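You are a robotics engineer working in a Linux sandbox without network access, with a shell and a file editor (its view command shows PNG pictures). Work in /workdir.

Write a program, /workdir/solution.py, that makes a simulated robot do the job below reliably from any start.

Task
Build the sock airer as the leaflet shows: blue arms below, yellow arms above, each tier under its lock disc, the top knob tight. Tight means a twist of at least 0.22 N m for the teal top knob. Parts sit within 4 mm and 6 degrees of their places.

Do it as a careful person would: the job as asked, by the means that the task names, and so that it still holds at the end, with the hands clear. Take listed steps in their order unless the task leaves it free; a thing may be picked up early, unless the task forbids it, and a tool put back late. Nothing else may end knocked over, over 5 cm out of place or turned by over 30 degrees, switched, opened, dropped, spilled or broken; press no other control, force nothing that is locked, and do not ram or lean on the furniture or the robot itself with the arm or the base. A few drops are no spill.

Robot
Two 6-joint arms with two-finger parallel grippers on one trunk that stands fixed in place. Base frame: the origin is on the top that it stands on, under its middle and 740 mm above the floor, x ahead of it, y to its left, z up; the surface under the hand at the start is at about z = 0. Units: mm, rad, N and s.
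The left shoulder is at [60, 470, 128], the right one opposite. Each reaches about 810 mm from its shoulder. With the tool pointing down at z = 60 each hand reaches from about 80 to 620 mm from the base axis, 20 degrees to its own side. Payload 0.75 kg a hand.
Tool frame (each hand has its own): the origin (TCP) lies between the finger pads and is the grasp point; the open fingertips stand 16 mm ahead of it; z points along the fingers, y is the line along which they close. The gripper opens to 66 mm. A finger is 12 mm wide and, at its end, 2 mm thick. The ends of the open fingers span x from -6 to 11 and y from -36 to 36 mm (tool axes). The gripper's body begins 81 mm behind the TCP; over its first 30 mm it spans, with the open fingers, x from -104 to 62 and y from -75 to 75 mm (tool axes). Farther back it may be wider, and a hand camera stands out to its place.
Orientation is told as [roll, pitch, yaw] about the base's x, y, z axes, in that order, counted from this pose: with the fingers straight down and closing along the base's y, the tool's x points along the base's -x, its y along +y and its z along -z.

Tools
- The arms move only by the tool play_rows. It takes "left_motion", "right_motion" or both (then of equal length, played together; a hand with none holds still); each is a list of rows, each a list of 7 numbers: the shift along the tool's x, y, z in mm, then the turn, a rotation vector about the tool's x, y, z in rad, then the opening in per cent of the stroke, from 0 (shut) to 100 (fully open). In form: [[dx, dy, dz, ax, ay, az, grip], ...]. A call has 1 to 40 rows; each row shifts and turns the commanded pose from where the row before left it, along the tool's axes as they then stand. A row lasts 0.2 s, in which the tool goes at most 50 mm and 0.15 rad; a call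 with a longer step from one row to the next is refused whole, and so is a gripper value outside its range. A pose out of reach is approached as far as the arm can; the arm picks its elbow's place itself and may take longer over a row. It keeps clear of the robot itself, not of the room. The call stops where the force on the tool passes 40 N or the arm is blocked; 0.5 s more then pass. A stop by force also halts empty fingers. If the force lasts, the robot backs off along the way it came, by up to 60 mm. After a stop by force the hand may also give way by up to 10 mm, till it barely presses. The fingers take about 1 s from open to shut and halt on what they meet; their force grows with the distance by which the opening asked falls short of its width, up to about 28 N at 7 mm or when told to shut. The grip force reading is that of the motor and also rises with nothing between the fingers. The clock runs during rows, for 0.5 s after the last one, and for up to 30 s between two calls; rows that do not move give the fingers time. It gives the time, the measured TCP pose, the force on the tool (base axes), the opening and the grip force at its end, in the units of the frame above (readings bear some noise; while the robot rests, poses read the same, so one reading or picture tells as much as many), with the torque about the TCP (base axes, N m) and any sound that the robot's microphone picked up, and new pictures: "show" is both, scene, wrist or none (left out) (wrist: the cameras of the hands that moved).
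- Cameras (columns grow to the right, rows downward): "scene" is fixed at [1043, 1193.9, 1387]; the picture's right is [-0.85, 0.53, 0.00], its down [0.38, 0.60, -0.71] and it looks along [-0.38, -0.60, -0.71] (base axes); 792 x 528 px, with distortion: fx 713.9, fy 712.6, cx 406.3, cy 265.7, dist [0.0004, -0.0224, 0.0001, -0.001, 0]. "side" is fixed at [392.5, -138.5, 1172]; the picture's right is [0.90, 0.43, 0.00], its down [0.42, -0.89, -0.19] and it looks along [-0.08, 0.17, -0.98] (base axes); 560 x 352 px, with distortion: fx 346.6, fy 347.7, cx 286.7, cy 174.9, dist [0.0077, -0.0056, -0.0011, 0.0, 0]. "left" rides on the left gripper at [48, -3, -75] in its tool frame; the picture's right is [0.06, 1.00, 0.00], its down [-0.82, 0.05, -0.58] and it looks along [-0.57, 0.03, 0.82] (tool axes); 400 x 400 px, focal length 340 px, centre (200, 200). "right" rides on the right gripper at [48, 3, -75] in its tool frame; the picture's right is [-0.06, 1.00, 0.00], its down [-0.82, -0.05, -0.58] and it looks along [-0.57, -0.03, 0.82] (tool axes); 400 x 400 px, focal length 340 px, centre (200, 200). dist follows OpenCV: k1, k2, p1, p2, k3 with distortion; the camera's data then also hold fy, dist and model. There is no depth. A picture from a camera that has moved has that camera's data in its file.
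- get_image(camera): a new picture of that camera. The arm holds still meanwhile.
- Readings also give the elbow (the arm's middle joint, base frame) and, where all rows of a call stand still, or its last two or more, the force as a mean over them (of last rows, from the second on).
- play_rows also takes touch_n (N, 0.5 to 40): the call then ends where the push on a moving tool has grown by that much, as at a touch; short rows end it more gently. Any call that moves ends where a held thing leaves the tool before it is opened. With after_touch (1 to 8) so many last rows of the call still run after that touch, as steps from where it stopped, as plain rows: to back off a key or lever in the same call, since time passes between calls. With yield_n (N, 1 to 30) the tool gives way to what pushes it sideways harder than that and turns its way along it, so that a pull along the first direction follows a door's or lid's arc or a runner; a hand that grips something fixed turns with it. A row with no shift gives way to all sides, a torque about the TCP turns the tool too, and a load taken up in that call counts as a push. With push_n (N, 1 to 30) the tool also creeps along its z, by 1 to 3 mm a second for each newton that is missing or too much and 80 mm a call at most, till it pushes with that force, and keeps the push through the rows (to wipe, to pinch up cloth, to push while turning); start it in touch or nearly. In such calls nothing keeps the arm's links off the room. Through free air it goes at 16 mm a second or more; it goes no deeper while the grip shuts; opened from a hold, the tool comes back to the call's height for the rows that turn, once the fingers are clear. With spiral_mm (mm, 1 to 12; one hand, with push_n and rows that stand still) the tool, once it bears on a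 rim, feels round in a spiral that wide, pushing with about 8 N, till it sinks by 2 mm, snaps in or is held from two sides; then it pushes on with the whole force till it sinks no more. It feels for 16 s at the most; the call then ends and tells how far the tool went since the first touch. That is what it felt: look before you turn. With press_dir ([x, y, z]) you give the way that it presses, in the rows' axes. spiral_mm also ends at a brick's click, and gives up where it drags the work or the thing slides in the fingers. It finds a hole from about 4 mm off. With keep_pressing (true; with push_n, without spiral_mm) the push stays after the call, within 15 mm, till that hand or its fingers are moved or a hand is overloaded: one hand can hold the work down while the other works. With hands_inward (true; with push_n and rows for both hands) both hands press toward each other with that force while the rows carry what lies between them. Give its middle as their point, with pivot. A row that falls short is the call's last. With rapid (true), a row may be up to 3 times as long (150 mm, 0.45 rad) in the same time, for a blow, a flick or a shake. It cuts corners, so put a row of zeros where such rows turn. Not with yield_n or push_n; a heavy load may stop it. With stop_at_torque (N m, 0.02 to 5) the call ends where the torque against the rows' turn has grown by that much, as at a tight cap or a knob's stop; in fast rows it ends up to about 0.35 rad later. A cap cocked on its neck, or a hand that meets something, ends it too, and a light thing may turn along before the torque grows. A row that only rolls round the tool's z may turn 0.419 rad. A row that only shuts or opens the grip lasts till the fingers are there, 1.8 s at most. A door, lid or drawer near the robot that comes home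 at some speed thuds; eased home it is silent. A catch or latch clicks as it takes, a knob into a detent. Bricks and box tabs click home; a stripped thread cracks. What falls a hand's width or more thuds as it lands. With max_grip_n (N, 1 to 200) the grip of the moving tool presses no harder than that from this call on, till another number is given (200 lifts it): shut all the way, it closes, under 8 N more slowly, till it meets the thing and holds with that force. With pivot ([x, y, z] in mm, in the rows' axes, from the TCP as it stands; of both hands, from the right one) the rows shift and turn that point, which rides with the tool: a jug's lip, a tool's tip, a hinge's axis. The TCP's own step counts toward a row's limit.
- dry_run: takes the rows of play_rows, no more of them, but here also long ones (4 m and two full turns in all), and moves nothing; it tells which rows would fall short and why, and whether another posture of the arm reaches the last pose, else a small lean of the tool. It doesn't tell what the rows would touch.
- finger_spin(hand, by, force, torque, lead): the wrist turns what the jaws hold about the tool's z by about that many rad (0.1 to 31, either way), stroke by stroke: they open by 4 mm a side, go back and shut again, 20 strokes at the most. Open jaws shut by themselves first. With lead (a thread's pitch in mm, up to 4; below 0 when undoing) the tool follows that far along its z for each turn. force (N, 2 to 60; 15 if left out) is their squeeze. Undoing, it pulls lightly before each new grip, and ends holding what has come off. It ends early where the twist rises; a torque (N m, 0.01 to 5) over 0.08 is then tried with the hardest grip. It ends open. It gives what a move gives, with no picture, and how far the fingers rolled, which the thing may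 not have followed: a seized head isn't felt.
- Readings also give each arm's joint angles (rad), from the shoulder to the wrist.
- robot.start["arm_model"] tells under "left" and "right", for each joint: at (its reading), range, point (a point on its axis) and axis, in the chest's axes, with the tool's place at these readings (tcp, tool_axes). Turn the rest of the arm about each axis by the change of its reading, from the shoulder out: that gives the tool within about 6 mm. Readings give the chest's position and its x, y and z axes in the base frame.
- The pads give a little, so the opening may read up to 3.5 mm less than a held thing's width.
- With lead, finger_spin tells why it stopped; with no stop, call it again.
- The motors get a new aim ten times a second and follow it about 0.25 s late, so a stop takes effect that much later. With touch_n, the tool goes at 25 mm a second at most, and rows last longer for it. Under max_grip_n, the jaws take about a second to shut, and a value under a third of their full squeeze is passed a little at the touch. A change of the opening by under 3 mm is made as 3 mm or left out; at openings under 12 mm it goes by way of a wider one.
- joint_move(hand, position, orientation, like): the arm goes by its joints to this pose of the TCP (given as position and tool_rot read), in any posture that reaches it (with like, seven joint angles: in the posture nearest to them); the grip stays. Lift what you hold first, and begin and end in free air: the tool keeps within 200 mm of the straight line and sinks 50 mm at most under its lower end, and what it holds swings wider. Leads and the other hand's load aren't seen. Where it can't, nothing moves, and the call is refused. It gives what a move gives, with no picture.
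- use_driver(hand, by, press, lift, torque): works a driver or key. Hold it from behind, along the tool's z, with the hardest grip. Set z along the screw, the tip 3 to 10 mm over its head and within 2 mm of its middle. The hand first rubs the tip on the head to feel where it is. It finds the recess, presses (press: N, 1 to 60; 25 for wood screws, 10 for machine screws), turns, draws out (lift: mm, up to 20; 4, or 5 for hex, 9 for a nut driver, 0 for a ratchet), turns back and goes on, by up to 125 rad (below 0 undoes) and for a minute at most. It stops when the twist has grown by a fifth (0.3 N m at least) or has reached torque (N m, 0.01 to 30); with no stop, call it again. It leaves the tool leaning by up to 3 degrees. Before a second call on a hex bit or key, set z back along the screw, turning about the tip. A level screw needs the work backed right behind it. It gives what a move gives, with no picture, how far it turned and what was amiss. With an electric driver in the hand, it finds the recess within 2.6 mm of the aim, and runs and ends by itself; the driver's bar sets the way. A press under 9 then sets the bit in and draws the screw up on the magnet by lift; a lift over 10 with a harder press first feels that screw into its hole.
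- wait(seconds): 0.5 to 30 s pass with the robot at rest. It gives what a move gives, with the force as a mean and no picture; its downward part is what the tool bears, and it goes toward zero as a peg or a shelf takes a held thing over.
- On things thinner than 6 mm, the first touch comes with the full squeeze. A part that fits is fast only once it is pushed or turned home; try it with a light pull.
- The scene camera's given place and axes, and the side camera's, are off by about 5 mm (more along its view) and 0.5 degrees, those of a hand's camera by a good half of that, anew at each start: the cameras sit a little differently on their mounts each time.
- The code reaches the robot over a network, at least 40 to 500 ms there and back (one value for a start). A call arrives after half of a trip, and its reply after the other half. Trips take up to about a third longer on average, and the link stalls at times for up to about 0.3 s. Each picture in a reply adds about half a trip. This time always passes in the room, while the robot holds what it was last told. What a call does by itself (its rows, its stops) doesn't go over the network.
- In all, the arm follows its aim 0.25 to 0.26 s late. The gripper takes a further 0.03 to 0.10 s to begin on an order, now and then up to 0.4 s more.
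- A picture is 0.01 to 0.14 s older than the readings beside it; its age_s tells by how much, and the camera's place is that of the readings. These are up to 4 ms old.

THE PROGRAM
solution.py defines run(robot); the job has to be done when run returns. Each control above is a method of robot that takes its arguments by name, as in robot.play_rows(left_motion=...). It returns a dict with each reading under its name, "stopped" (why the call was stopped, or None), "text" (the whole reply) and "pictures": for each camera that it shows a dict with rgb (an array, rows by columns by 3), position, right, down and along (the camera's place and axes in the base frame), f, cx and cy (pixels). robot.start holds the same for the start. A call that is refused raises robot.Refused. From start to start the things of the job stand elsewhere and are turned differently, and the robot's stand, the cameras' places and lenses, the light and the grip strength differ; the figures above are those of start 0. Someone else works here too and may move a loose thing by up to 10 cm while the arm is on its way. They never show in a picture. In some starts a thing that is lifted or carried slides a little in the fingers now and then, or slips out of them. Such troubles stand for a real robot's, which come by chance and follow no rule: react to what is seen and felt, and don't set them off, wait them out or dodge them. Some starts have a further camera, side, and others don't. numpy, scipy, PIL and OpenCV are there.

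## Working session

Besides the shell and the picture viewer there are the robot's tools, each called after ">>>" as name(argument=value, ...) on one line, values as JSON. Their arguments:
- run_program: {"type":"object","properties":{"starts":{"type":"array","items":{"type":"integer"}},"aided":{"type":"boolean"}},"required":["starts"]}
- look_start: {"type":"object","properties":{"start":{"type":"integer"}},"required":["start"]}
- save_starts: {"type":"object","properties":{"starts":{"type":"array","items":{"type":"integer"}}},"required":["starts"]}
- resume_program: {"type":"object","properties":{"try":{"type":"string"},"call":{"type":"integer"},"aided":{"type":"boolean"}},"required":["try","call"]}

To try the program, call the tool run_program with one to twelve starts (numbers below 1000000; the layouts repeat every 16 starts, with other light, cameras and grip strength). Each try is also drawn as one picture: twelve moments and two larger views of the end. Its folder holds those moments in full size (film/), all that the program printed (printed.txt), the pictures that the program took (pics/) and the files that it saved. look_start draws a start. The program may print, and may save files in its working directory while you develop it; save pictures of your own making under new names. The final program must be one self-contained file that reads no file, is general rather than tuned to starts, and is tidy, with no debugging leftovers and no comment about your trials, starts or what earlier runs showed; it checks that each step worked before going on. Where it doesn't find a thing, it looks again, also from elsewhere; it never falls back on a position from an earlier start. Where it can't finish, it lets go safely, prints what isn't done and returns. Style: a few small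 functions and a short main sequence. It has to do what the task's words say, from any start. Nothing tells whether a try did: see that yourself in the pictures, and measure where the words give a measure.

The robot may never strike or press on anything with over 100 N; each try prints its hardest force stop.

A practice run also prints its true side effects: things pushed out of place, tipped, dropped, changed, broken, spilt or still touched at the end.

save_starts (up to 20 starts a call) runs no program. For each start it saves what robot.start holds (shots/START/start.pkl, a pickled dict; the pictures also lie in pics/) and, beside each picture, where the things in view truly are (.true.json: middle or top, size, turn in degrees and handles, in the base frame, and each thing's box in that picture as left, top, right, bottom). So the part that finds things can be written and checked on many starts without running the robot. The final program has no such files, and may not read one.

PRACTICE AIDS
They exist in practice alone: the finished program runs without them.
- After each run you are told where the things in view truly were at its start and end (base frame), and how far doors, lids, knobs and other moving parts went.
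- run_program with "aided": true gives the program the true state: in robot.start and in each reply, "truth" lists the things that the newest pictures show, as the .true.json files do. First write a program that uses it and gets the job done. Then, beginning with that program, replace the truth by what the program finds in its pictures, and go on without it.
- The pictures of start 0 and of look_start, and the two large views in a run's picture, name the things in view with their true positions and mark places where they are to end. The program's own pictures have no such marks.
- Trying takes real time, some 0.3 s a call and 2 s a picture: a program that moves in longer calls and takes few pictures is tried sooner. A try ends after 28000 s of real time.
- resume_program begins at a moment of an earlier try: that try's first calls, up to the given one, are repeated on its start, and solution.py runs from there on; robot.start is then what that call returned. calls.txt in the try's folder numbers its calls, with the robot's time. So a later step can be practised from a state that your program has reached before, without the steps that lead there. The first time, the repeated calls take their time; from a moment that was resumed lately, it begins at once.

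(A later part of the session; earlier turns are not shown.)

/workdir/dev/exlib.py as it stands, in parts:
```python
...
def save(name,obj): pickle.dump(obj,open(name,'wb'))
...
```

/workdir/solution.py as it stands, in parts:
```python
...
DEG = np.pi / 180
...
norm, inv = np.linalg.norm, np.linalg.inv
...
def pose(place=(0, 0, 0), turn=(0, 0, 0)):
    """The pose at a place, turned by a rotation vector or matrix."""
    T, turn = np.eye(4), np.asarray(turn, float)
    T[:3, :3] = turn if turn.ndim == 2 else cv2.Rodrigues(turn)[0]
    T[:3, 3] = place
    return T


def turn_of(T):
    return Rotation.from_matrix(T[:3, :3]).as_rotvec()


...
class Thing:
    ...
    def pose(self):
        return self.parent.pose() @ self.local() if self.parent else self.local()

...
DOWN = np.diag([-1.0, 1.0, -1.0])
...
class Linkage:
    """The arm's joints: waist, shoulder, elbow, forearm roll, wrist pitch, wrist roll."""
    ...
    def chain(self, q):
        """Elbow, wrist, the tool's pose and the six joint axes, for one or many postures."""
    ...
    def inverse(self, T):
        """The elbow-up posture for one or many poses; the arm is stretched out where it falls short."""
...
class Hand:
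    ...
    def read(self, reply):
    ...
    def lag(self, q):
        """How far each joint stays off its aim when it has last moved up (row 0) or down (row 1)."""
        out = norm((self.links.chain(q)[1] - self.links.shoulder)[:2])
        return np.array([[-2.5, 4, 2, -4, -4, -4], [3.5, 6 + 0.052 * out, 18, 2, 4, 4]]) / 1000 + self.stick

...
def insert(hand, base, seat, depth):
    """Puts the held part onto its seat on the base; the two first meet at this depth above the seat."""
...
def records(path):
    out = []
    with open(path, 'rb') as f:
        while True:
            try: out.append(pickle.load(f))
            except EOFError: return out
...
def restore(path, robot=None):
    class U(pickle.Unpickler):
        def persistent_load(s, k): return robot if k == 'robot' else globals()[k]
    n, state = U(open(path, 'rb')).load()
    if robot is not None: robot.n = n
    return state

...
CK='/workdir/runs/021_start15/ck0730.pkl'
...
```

View /workdir/tmp/b.png

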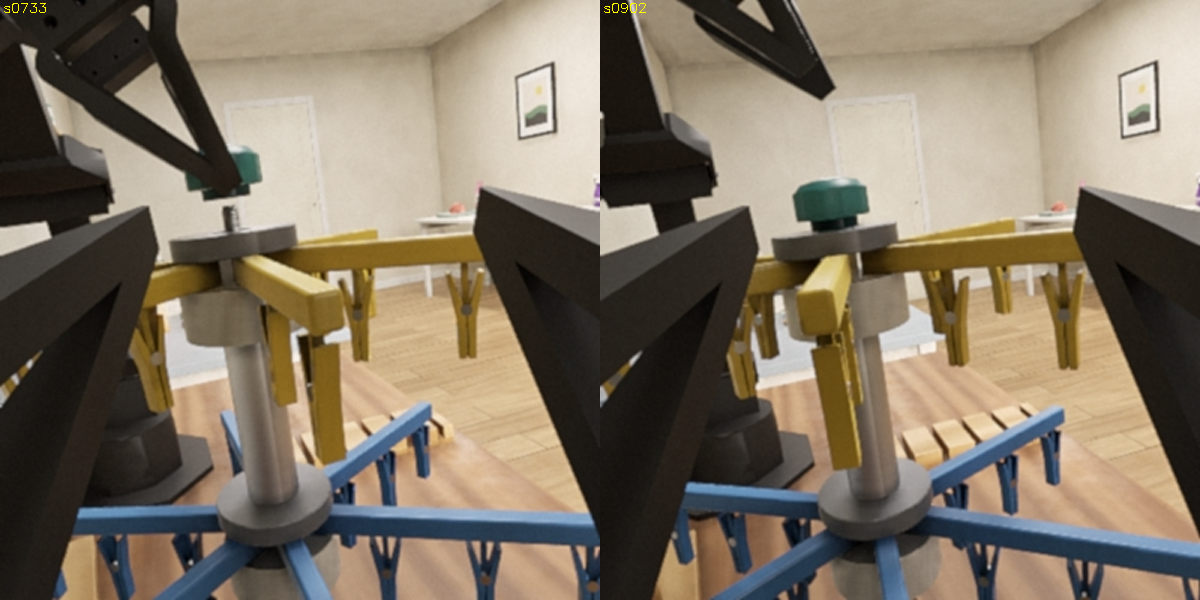

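View /workdir/tmp/a.png

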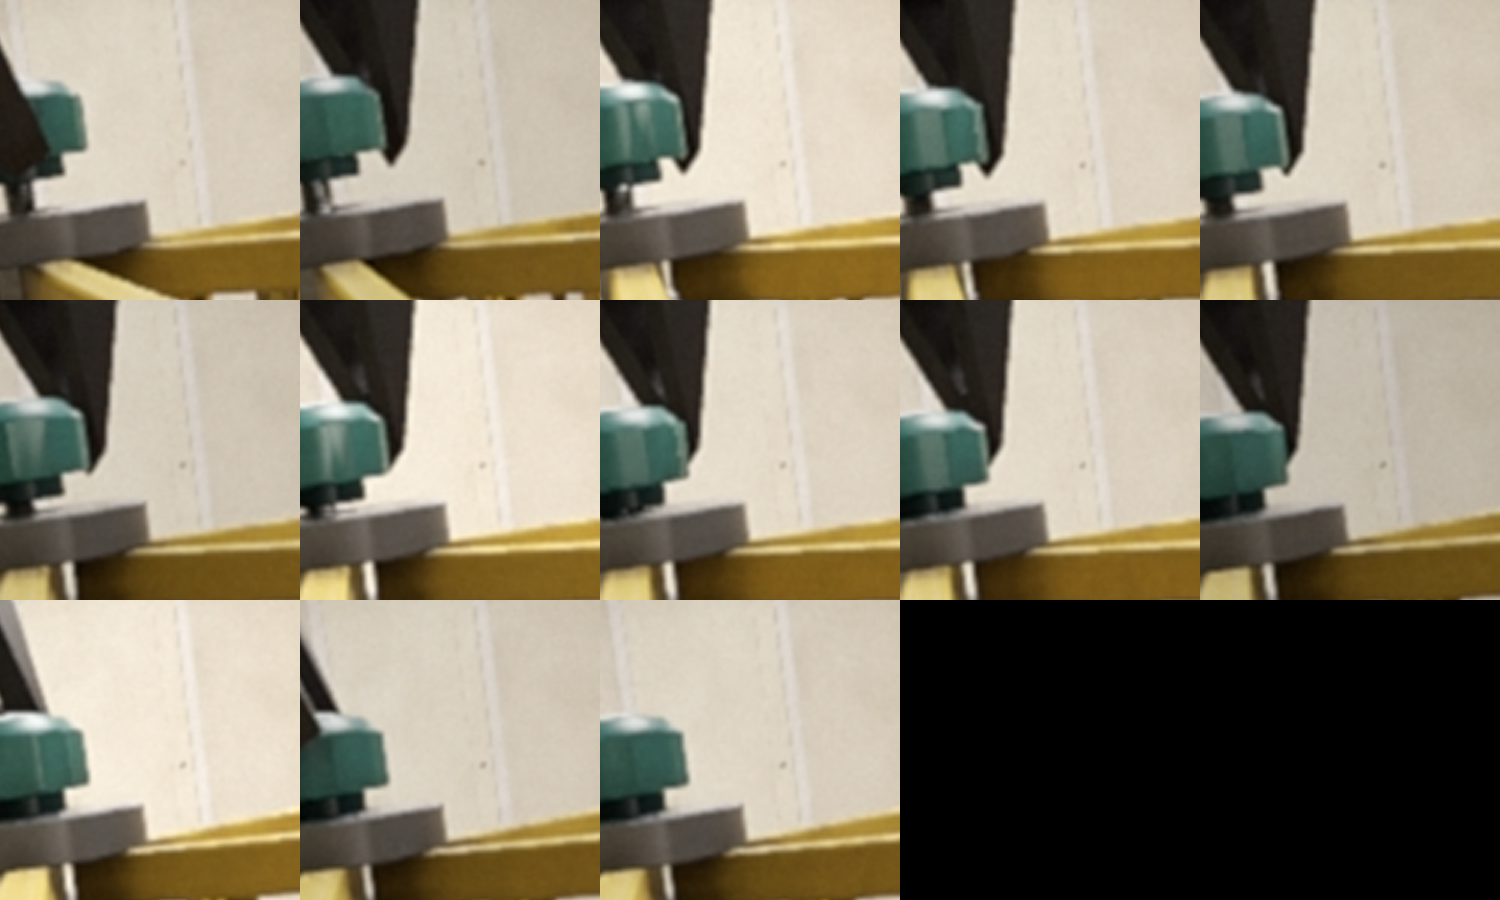

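```bash
cd /workdir && cat > dev/an30.py <<'E'
import sys; sys.path.insert(0,'/workdir')
exec(open('/workdir/runs/022_start15/solution.py').read())
L=records('runs/022_start15/rec.pkl')
hands,kit,seat=restore(CK,None); h=hands[0]
def meas(r): return pose(r['left_position'], Rotation.from_euler('xyz', r['left_tool_rot']).as_matrix() @ DOWN)
aims={k:h.aim.copy() for k in ('plain','r1','r2','r3')}
for i,(n,kw,r) in enumerate(L):
    if n!='play_rows' or 'left_motion' not in kw: continue
    rows=np.array(kw['left_motion'])
    for w in rows:
        aims['plain']=aims['plain']@pose(w[:3],w[3:6])
        aims['r1']=aims['r1']@pose(w[:3].round(1),w[3:6].round(3))
        aims['r2']=aims['r2']@pose(w[:3].round(2),w[3:6].round(4))
        aims['r3']=aims['r3']@pose(turn=w[3:6])@pose(w[:3])
    M=meas(r)
    if len(rows) in range(7,14) and (i//4)%3==0: print(i+730,len(rows),*[(M[:3,3]-a[:3,3]).round(1) for a in aims.values()],turn_of(M@inv(aims['plain']))/DEG,h.links.inverse(aims['plain']), r['left_joint angles'])
    if r['stopped']:
        for k in aims: aims[k]=M.copy()
        print('resync')
print(h.links.low,h.links.high,h.links.crook)
for n,kw,r in L[20:24]: print(n,np.array(kw.get('left_motion',[])).round(3)[:5]); print(r['text'][-700:])
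E
python3 dev/an30.py
```

```text
resync
resync
901 8 [0.5 0.3 0.7] [0.4 0.3 0.5] [0.5 0.3 0.7] [ 0.5 -0.   0.7] [ 0.15 -0.35 -0.18] [-1.55  0.44  0.41  0.58  1.98  2.18] [1.557, 0.436, 0.0, 0.417, -0.59, 1.981, -2.182]
[-3.05 -1.82  0.03 -3.05 -1.83 -3.05] [3.05 1.22 3.11 3.05 2.2  3.05] 0.19583858785051353
play_rows [[ 4.06 -5.28 -2.44 -0.01 -0.    0.01  0.  ]
 [ 0.17 -0.51  0.35 -0.04 -0.    0.08  0.  ]
 [ 0.11 -0.55  0.36 -0.04 -0.    0.08  0.  ]
 [ 0.05 -0.59  0.37 -0.04 -0.    0.08  0.  ]
 [ 0.   -0.61  0.38 -0.04 -0.    0.08  0.  ]]
l_rot: [-0.035, 0.536, 1.882]
left_force: [0.2, -5.0, 5.3]
left_ft_torque: [0.04, 0.03, 0.03]
left_grip_width: 32.1
left_finger_force: 28.8
left_joint angles: [1.36, 0.042, 0.0, 1.211, -0.087, 1.358, -3.039]
left_elbow: [74.9, 398.9, 424.9]
right_position: [144.3, -117.9, 316.9]
right_tool_rot: [-3.105, 1.187, 1.339]
right_force: [0.5, 0.5, -0.6]
right_ft_torque: [0.03, 0.01, -0.01]
right_grip_width: 65.4
right_finger_force: 0.1
right_joint angles: [1.374, -0.387, 0.0, 2.627, -3.061, 1.056, -0.054]
right_elbow: [49.0, -527.0, 428.1]
left joints allow a turn about the tool's z of: [0.0, -6.109]
chest position: [-0.1, -0.0, 127.9]
chest axes: [[1.0, 0.0, 0.0], [0.0, 1.0, 0.0], [0.0, 0.0, 1.0]]
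play_rows [[ 0.    0.    0.    0.   -0.   -0.   63.64]
 [ 0.    0.    0.    0.   -0.   -0.   63.64]]
-0.52, 1.61, -1.31]
left_ft_torque: [-0.09, -0.03, 0.0]
left_grip_width: 42.0
left_finger_force: 0.1
left_joint angles: [1.36, 0.044, 0.0, 1.21, -0.086, 1.358, -3.04]
left_elbow: [74.9, 398.9, 424.9]
right_position: [144.3, -117.9, 317.0]
right_tool_rot: [-3.105, 1.187, 1.339]
right_force: [-0.3, 0.1, -0.5]
right_mean force: [-0.18, 0.89, -0.35]
right_ft_torque: [0.03, -0.01, -0.03]
right_grip_width: 65.4
right_finger_force: 0.0
right_joint angles: [1.374, -0.387, 0.0, 2.627, -3.061, 1.056, -0.054]
right_elbow: [49.0, -527.0, 428.1]
left joints allow a turn about the tool's z of: [0.0, -6.109]
chest position: [-0.1, -0.0, 127.9]
chest axes: [[1.0, 0.0, 0.0], [0.0, 1.0, 0.0], [0.0, 0.0, 1.0]]
play_rows [[ 2.41  0.21  3.4   0.03 -0.01 -0.05 63.64]
 [ 0.28  1.78 -0.5   0.04  0.   -0.07 63.64]
 [ 0.15  1.77 -0.58  0.04  0.   -0.07 63.64]
 [ 0.24  0.7  -0.34  0.04  0.   -0.07 63.64]
 [ 0.19  0.71 -0.37  0.04  0.   -0.07 63.64]]
l_rot: [0.028, 0.571, 3.13]
left_force: [0.5, 5.3, -4.0]
left_ft_torque: [-0.1, 0.0, -0.07]
left_grip_width: 42.0
left_finger_force: 0.2
left_joint angles: [1.58, 0.449, 0.0, 0.611, -0.625, 1.965, -1.866]
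left_elbow: [58.1, 286.0, 371.9]
right_position: [144.3, -117.9, 317.0]
right_tool_rot: [-3.105, 1.187, 1.339]
right_force: [-0.4, 0.1, -1.3]
right_ft_torque: [0.01, 0.02, -0.04]
right_grip_width: 65.4
right_finger_force: 0.0
right_joint angles: [1.374, -0.387, 0.0, 2.628, -3.061, 1.056, -0.054]
right_elbow: [49.0, -527.0, 428.1]
left joints allow a turn about the tool's z of: [1.047, -4.887]
chest position: [-0.1, -0.0, 127.9]
chest axes: [[1.0, 0.0, 0.0], [0.0, 1.0, 0.0], [0.0, 0.0, 1.0]]
play_rows [[ 0.  0. -0.  0.  0. -0.  0.]
 [ 0.  0. -0.  0.  0. -0.  0.]]
6, 5.81, -1.17]
left_ft_torque: [-0.08, -0.02, -0.08]
left_grip_width: 32.1
left_finger_force: 28.8
left_joint angles: [1.58, 0.454, 0.0, 0.602, -0.627, 1.972, -1.868]
left_elbow: [58.0, 285.1, 371.9]
right_position: [144.3, -117.9, 317.0]
right_tool_rot: [-3.105, 1.187, 1.339]
right_force: [-0.9, 1.0, 0.7]
right_mean force: [0.09, 0.34, -0.34]
right_ft_torque: [-0.01, 0.0, -0.03]
right_grip_width: 65.4
right_finger_force: 0.1
right_joint angles: [1.374, -0.387, 0.0, 2.628, -3.061, 1.056, -0.054]
right_elbow: [49.0, -527.0, 428.1]
left joints allow a turn about the tool's z of: [1.047, -4.887]
chest position: [-0.1, -0.0, 127.9]
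chest axes: [[1.0, 0.0, 0.0], [0.0, 1.0, 0.0], [0.0, 0.0, 1.0]]
```

```bash
cd /workdir && sed -i 's/if len(rows) in range(7,14) and (i\/\/4)%3==0:/if len(rows)>5 and (i<30 or i>150):/; s/^for n,kw,r in L\[20:24\].*//' dev/an30.py && python3 dev/an30.py
```

```text
745 15 [-2.8 -1.7 -6.3] [-2.8 -1.7 -6.1] [-2.8 -1.7 -6.3] [-3.6 -2.4 -5.9] [ 0.48 -0.09  2.61] [-1.33  0.05  1.18  0.04  1.38  3.12] [1.353, 0.049, 0.0, 1.199, -0.079, 1.367, -3.058]
748 15 [-2.9  0.5 -7. ] [-3.1  0.6 -6.8] [-2.8  0.5 -7. ] [-4.5  0.7 -6.6] [ 0.65 -0.38  2.44] [-1.57  0.44  0.6   0.61  1.95  1.91] [1.58, 0.45, 0.0, 0.607, -0.628, 1.969, -1.866]
750 15 [-3.  -2.6 -9.4] [-3.2 -2.7 -9.3] [-3.  -2.5 -9.4] [-5.1 -1.8 -9.1] [ 0.84 -0.15  3.28] [-1.33  0.04  1.19  0.04  1.37  3.12] [1.36, 0.042, 0.0, 1.211, -0.087, 1.358, -3.039]
752 15 [-3.3 -0.8 -6.9] [-3.5 -0.9 -6.9] [-3.2 -0.8 -6.9] [-6.2  0.7 -6.6] [ 0.67 -0.29  2.39] [-1.57  0.43  0.62  0.61  1.94  1.9 ] [1.58, 0.449, 0.0, 0.611, -0.625, 1.965, -1.866]
754 15 [ -2.1  -1.9 -10. ] [ -2.1  -2.2 -10. ] [ -2.   -1.9 -10. ] [-5.5  0.1 -9.7] [ 0.95 -0.17  2.91] [-1.33  0.03  1.19  0.04  1.36  3.12] [1.356, 0.038, 0.0, 1.216, -0.084, 1.354, -3.046]
757 15 [-2.4  0.6 -6.5] [-2.5  0.2 -6.7] [-2.3  0.6 -6.5] [-6.6  3.3 -6.2] [ 0.72 -0.29  2.42] [-1.57  0.43  0.62  0.61  1.94  1.9 ] [1.578, 0.44, 0.0, 0.628, -0.625, 1.96, -1.862]
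759 15 [-2.3 -2.5 -9.8] [ -2.3  -3.  -10. ] [-2.2 -2.5 -9.8] [-7.1  0.8 -9.5] [ 1.16 -0.02  3.19] [-1.33  0.03  1.2   0.04  1.36  3.12] [1.356, 0.042, 0.0, 1.211, -0.084, 1.36, -3.042]
883 15 [-3.3  6.7 -3.2] [-4.3  0.1 -7.5] [-3.2  6.5 -3.2] [-46.9  41.   -2.4] [ 0.81 -0.18  1.99] [-1.57  0.43  0.63  0.61  1.93  1.9 ] [1.58, 0.41, 0.0, 0.672, -0.618, 1.948, -1.859]
885 15 [-0.4  4.1 -7.7] [ -1.7  -2.4 -11.4] [-0.2  3.9 -7.7] [-44.9  38.6  -6.8] [ 1.46 -0.29  3.34] [-1.33  0.03  1.2   0.04  1.36  3.12] [1.351, 0.026, 0.0, 1.225, -0.087, 1.365, -3.046]
887 15 [-2.9  6.3 -3.5] [-3.9 -0.6 -7.9] [-2.8  6.1 -3.5] [-48.3  41.4  -2.7] [ 0.91 -0.29  1.94] [-1.57  0.43  0.63  0.61  1.93  1.9 ] [1.58, 0.412, 0.0, 0.67, -0.621, 1.948, -1.861]
889 15 [-7.2 -0.2 -4.2] [-8.6 -7.  -8. ] [-7.  -0.5 -4.1] [-53.7  35.4  -3.3] [-1.53  0.27 43.65] [-1.33  0.03  1.2   0.04  1.36  3.12] [1.532, 0.159, 0.0, 1.056, -0.475, 1.588, -2.239]
resync
892 8 [ 0.9 -0.2  0.7] [ 0.9 -0.3  0.7] [ 0.9 -0.2  0.7] [ 0.7 -0.   0.6] [ 0.27 -0.18  0.31] [-1.57  0.43  0.63  0.61  1.93  1.9 ] [1.567, 0.44, 0.0, 0.607, -0.614, 1.948, -1.906]
894 15 [ 1.5 -3.6 -4.1] [ 1.4 -3.9 -4.2] [ 1.5 -3.6 -4.1] [ 0.7 -2.8 -4.1] [0.16 1.1  5.14] [-1.33  0.03  1.2   0.04  1.36  3.11] [1.347, 0.049, 0.0, 1.19, -0.079, 1.363, -3.007]
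896 15 [-0.  -0.6  0.9] [ 0.1 -0.8  0.9] [-0.  -0.6  0.9] [-1.7  0.6  0.9] [ 0.09 -0.05  2.28] [-1.57  0.42  0.63  0.61  1.93  1.89] [1.573, 0.463, 0.0, 0.564, -0.625, 1.981, -1.885]
898 15 [-6.6 -8.2  1.7] [-6.5 -8.5  1.6] [-6.7 -8.2  1.7] [-8.9 -6.4  1.7] [-3.22  1.5  57.6 ] [-1.33  0.03  1.2   0.04  1.36  3.12] [1.555, 0.279, 0.0, 0.864, -0.541, 1.745, -2.035]
resync
901 8 [0.5 0.3 0.7] [0.4 0.3 0.5] [0.5 0.3 0.7] [ 0.5 -0.   0.7] [ 0.15 -0.35 -0.18] [-1.55  0.44  0.41  0.58  1.98  2.18] [1.557, 0.436, 0.0, 0.417, -0.59, 1.981, -2.182]
[-3.05 -1.82  0.03 -3.05 -1.83 -3.05] [3.05 1.22 3.11 3.05 2.2  3.05] 0.19583858785051353
```

```bash
cd /workdir && cat > dev/an31.py <<'E'
import sys; sys.path.insert(0,'/workdir')
exec(open('/workdir/solution.py').read())
import glob
for run in sys.argv[1:]:
  L=records(run+'/rec.pkl')
  for side in ('left','right'):
    lk=Linkage(L[0][2],side)
    def meas(r): return pose(r[side+'_position'], Rotation.from_euler('xyz', r[side+'_tool_rot']).as_matrix() @ DOWN)
    for name,(a,b) in dict(plain=(9,9),r13=(1,3),r14=(1,4),r23=(2,3),r1=(1,9),r3=(9,3)).items():
        aim=None; res=[]; nrows=0
        for i,(n,kw,r) in enumerate(L):
            if isinstance(r,str): continue
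            if n=='joint_move' and kw['hand']==side:
                aim=pose(kw['position'], Rotation.from_euler('xyz', kw['orientation']).as_matrix() @ DOWN)
            if n!='play_rows' or side+'_motion' not in kw or aim is None: continue
            rows=np.array(kw[side+'_motion']); qs=[lk.inverse(aim)]
            for w in rows: aim=aim@pose(w[:3].round(a),w[3:6].round(b)); qs.append(lk.inverse(aim))
            nrows+=len(rows)
            if r['stopped'] or 'out of reach' in r['text']: 
                if name=='plain': print('  stop at',i,r['stopped'])
                break
            qs=np.array(qs); d=qs[-1]-qs[max(0,len(qs)-4)]; big=abs(qs[-1]-qs[0])
            if len(rows)>8:
                res.append(np.r_[np.where((big>0.06)&(abs(d)>0.002),np.sign(d),0),lk.inverse(meas(r))-qs[-1],norm((lk.chain(qs[-1])[1]-lk.shoulder)[:2])])
        res=np.array(res)
        out=[]
        for j in range(6):
            for s in (1,-1):
                v=res[res[:,j]==s,6+j]*1000
                out.append('%5.1f~%3.1f'%(np.median(v),1.48*np.median(abs(v-np.median(v)))))
        print(side,name.ljust(5),nrows,len(res),' '.join(out))
E
python3 dev/an31.py runs/019_start15 runs/020_start2
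```

```text
left plain 2602 79  -2.4~4.6  -1.6~5.1  -3.3~8.6  13.4~7.4   3.2~5.1  24.9~11.9  -0.1~4.8   4.5~3.5  -5.8~3.9   2.1~3.1  -5.7~6.8   3.0~5.2
left r13   2602 79  -5.8~5.0  -4.2~6.0   4.5~2.7  20.6~14.5  -0.3~7.3  20.1~7.3  -2.2~3.8   6.5~2.4  -9.0~5.9  -1.3~6.3  -5.1~6.4  -0.4~6.7
left r14   2602 79  -2.2~1.8   1.0~2.9   3.9~3.1  19.8~11.0  -2.4~5.2  14.1~5.8  -0.9~4.0   4.8~3.3  -2.8~3.8   4.6~2.6  -3.0~3.9   4.1~2.6
left r23   2602 79  -7.1~4.5  -7.1~6.9  -2.3~10.1  12.4~11.9   4.7~9.0  34.2~23.7  -2.0~3.1   6.8~3.8 -13.0~12.1  -3.3~9.8  -8.0~7.5  -1.1~7.9
left r1    2602 79  -2.3~2.1   0.9~3.5   3.8~3.4  19.7~9.7  -1.8~5.2  14.8~5.7  -0.5~4.5   4.8~3.2  -3.1~3.7   4.1~3.4  -3.4~4.2   3.0~3.4
left r3    2602 79  -7.0~4.5  -7.1~6.9  -2.4~9.6  12.6~12.2   4.7~8.8  33.8~23.3  -2.0~3.0   6.8~3.8 -12.9~11.9  -3.2~9.8  -7.7~7.5  -1.1~8.0
right plain 1479 49   0.4~2.8   5.8~3.8   7.0~5.3  18.5~7.4  -0.9~4.2  13.7~4.3  -4.7~3.0   3.1~1.1  -2.6~3.1   5.1~3.9  -1.6~4.4   5.9~3.6
right r13   1479 49  -6.9~2.5   1.3~6.2  11.4~7.4  24.2~8.0 -10.5~5.1   3.8~11.2  -5.7~4.4   6.6~3.8   5.5~9.6  10.9~8.6  -5.7~4.7   1.8~8.3
right r14   1479 49  -2.4~1.2   3.5~2.6   5.8~4.8  19.8~8.5  -2.4~4.3  12.4~3.6  -6.2~2.3   2.1~1.8  -0.8~3.4   6.7~4.2  -3.8~2.9   2.3~3.5
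right r23   1479 49  -4.9~3.0   5.4~5.7  13.0~9.9  22.9~9.7  -9.5~5.1   8.1~9.0  -5.7~4.5   6.7~3.4   3.9~10.1  10.5~7.1  -2.6~4.5   5.4~6.9
right r1    1479 49  -2.3~1.0   3.1~2.3   5.7~3.9  19.6~7.8  -2.5~5.4  11.6~4.4  -4.7~2.4   3.1~1.0  -0.7~3.0   6.7~4.3  -3.5~2.8   2.1~4.3
right r3    1479 49  -4.8~3.0   5.7~5.6  13.2~10.2  22.7~9.9  -9.9~4.8   7.6~9.3  -5.7~4.5   6.7~3.4   4.1~10.3  10.8~7.2  -2.4~4.5   5.7~6.8
left plain 813 25  -4.5~1.2   3.0~1.9   5.0~3.2  15.8~8.2  -2.5~3.7   9.6~4.5  -1.2~3.9   5.9~3.5  -0.3~3.0   6.3~4.0  -5.5~7.0   2.9~3.1
left r13   813 25  -3.2~5.2   3.1~9.8  11.9~6.3   4.2~13.6  10.3~10.4   8.1~10.4   1.6~5.6   8.3~5.7 -10.5~5.8  -6.4~9.4 -20.4~14.6  -4.1~12.7
left r14   813 25  -4.5~0.9   2.2~3.8   4.3~2.7  14.1~5.4  -1.0~2.1  10.2~2.8  -0.8~4.2   6.0~3.8   0.4~3.1   5.7~4.2  -4.8~5.1   1.4~3.6
left r23   813 25  -3.6~5.7   5.5~9.0  13.3~7.4   6.5~12.2   8.7~7.0   7.8~11.6   1.5~4.7   8.2~6.0  -9.7~6.5  -4.7~9.8 -15.9~13.5  -3.9~12.5
left r1    813 25  -4.0~1.3   2.1~3.6   4.6~3.4  14.1~5.1  -0.9~2.7  10.5~2.9  -1.3~3.8   5.8~3.5  -0.6~3.5   5.1~3.5  -4.1~3.7   2.2~3.6
left r3    813 25  -3.9~5.4   5.2~8.9  13.4~7.5   6.5~12.4   9.0~6.7   7.7~11.3   1.5~4.8   8.2~6.0  -9.9~6.4  -4.8~10.0 -16.2~14.0  -3.9~13.1
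right plain 735 24  -4.1~2.2   3.8~4.0   3.8~3.2  15.6~2.7   2.0~3.6  15.4~5.2  -1.4~2.5   3.4~3.8  -5.6~5.0   3.6~3.7  -6.8~4.3   4.9~3.5
right r13   735 24  -5.9~6.2   7.6~5.4   9.4~7.1  15.0~11.4  -0.3~6.5  14.2~2.2 -10.2~7.6   1.5~9.5   0.6~3.8   8.4~5.2   0.9~8.0   6.9~4.5
right r14   735 24  -5.5~4.1   3.0~4.3   3.7~2.9  15.6~4.4   1.5~2.8  14.7~5.3  -1.3~2.5   4.1~3.4  -6.0~4.8   4.4~3.9  -7.6~4.3   4.2~4.4
right r23   735 24  -6.3~7.3   8.0~6.2  10.1~7.7  15.1~11.8   0.8~6.1  14.6~4.5 -13.7~6.4   1.3~9.8  -0.3~4.8   7.3~4.8   0.7~7.1   7.6~4.8
right r1    735 24  -4.9~3.3   3.4~4.9   3.8~1.5  15.2~3.5   1.9~2.5  15.0~4.9  -1.6~3.5   3.4~3.9  -5.8~4.6   4.5~3.5  -7.0~3.7   4.2~3.4
right r3    735 24  -6.2~7.1   8.1~6.2  10.1~7.7  15.0~11.8   0.8~6.4  14.7~4.3 -14.0~6.9   1.3~9.8  -0.3~4.9   7.2~4.9   1.0~7.3   7.6~4.9
```

```bash
cd /workdir && cat > dev/an32.py <<'E'
import sys; sys.path.insert(0,'/workdir')
exec(open('/workdir/solution.py').read())
R=[]
for ri,run in enumerate(sys.argv[1:]):
  L=records(run+'/rec.pkl')
  for si,side in enumerate(('left','right')):
    lk=Linkage(L[0][2],side)
    def meas(r): return pose(r[side+'_position'], Rotation.from_euler('xyz', r[side+'_tool_rot']).as_matrix() @ DOWN)
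    aim=None; lastq=None
    for i,(n,kw,r) in enumerate(L):
            if isinstance(r,str): continue
            if n=='joint_move' and kw['hand']==side:
                aim=pose(kw['position'], Rotation.from_euler('xyz', kw['orientation']).as_matrix() @ DOWN)
            if n!='play_rows' or side+'_motion' not in kw or aim is None: continue
            rows=np.array(kw[side+'_motion']); qs=[lk.inverse(aim)]
            for w in rows: aim=aim@pose(w[:3].round(1),w[3:6].round(4)); qs.append(lk.inverse(aim))
            if r['stopped'] or 'out of reach' in r['text']: print(run,side,'stop',i); break
            qs=np.array(qs); q=lk.inverse(meas(r)); d=qs[-1]-qs[max(0,len(qs)-4)]
            if lastq is not None and len(rows)>3 and len(rows)<40 and r[side+'_grip_width']>0:
                mv=q-lastq; ok=(abs(mv)>0.01)&(np.sign(mv)==np.sign(d))
                e,w,T,ax=lk.chain(q)
                R.append(np.r_[np.where(ok,np.sign(d),0),q-qs[-1],q,norm((w-lk.shoulder)[:2]),norm((e-lk.shoulder)[:2])*np.sign((e-lk.shoulder)[:2]@(w-lk.shoulder)[:2]),
                     [np.cross(T[:3,3]-110*T[:3,2]-p,-Z)@ax[:,j] for j,p in enumerate((lk.shoulder,lk.shoulder,e,w,w,w))],ri*2+si,abs(d)/min(3,len(qs)-1),r[side+'_finger_force']>5])
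            lastq=q
R=np.array(R); np.save('tmp/lag.npy',R); print(R.shape)
R=R[R[:,-1]==0]
for j in range(6):
  for s in (1,-1):
    m=R[:,j]==s; y=R[m,6+j]*1000
    for nm,F in (('c',[]),('out',[R[m,18]]),('grav',[R[m,20+j]]),('grav+speed',[R[m,20+j],R[m,27+j]*1000])):
        A=np.c_[tuple([np.ones(m.sum())]+F)]; w=np.ones(len(y))
        for _ in range(10): c=np.linalg.lstsq(A*w[:,None],y*w,rcond=None)[0]; e=y-A@c; w=1/np.sqrt(1+(e/3)**2)
        g=R[m,26]; e2=e-np.array([np.median(e[g==k]) for k in g])
        print(j,s,m.sum(),nm.ljust(10),np.array2string(c,precision=4),'%.1f %.1f'%(1.48*np.median(abs(e)),1.48*np.median(abs(e2))))
E
python3 dev/an32.py runs/019_start{15,14,4,7} runs/020_start{2,7,12,14}
```

```text
runs/019_start14 right stop 108
(844, 34)
0 1 159 c          [-2.7322] 2.7 2.4
0 1 159 out        [-2.7879  0.0002] 2.7 2.4
0 1 159 grav       [-2.7322  0.    ] 2.7 2.4
0 1 159 grav+speed [-1.9655  0.     -0.0546] 2.7 2.2
0 -1 159 c          [2.9741] 2.7 2.3
0 -1 159 out        [ 4.2045 -0.004 ] 2.7 2.4
0 -1 159 grav       [2.9741 0.    ] 2.7 2.3
0 -1 159 grav+speed [2.9232 0.     0.0037] 2.7 2.3
1 1 251 c          [3.626] 3.5 3.1
1 1 251 out        [-4.903   0.0228] 2.6 2.2
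1 1 251 grav       [-4.5543  0.0216] 2.5 2.4
1 1 251 grav+speed [-3.9548  0.0211 -0.0679] 2.5 2.4
1 -1 205 c          [14.074] 8.5 9.3
1 -1 205 out        [-4.1954  0.0806] 2.8 2.3
1 -1 205 grav       [-4.8818  0.0821] 2.2 2.0
1 -1 205 grav+speed [-5.2093  0.0814  0.0722] 2.2 1.9
2 1 281 c          [-0.0981] 3.2 2.8
2 1 281 out        [ 0.8447 -0.0037] 3.1 3.0
2 1 281 grav       [-6.8503  0.0241] 3.2 3.0
2 1 281 grav+speed [-5.5473  0.0221 -0.1   ] 3.0 2.8
2 -1 178 c          [14.08] 4.2 3.5
2 -1 178 out        [15.9472 -0.0054] 4.2 3.2
2 -1 178 grav       [14.6473 -0.0019] 4.2 3.5
2 -1 178 grav+speed [13.246   0.0005  0.1288] 3.9 3.4
3 1 180 c          [-2.9946] 4.2 3.1
3 1 180 out        [-5.3737  0.0082] 4.1 2.8
3 1 180 grav       [-1.8215  0.1087] 3.1 2.2
3 1 180 grav+speed [-1.7997  0.1085 -0.004 ] 3.1 2.2
3 -1 171 c          [3.332] 3.5 3.1
3 -1 171 out        [1.7383 0.005 ] 3.4 2.9
3 -1 171 grav       [1.4001 0.0982] 2.9 2.5
3 -1 171 grav+speed [0.252  0.0932 0.194 ] 2.7 2.4
4 1 189 c          [-3.0397] 3.2 2.8
4 1 189 out        [-3.451   0.0013] 3.2 2.9
4 1 189 grav       [-3.0208  0.032 ] 3.1 3.0
4 1 189 grav+speed [-2.9913  0.0323 -0.0065] 3.2 3.0
4 -1 274 c          [3.3704] 3.7 3.2
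4 -1 274 out        [2.9358 0.0014] 3.7 3.2
4 -1 274 grav       [3.3206 0.0148] 3.7 3.1
4 -1 274 grav+speed [2.7614 0.0172 0.068 ] 3.7 2.9
5 1 217 c          [-3.1317] 3.7 3.4
5 1 217 out        [-2.25   -0.0026] 3.6 3.6
5 1 217 grav       [-3.1317 -0.    ] 3.7 3.4
5 1 217 grav+speed [-2.3336  0.     -0.029 ] 3.6 3.3
5 -1 216 c          [3.0636] 4.0 3.5
5 -1 216 out        [ 5.714  -0.0077] 3.8 3.6
5 -1 216 grav       [ 3.0636 -0.    ] 4.0 3.5
5 -1 216 grav+speed [1.4314 0.     0.0698] 3.9 3.3
```

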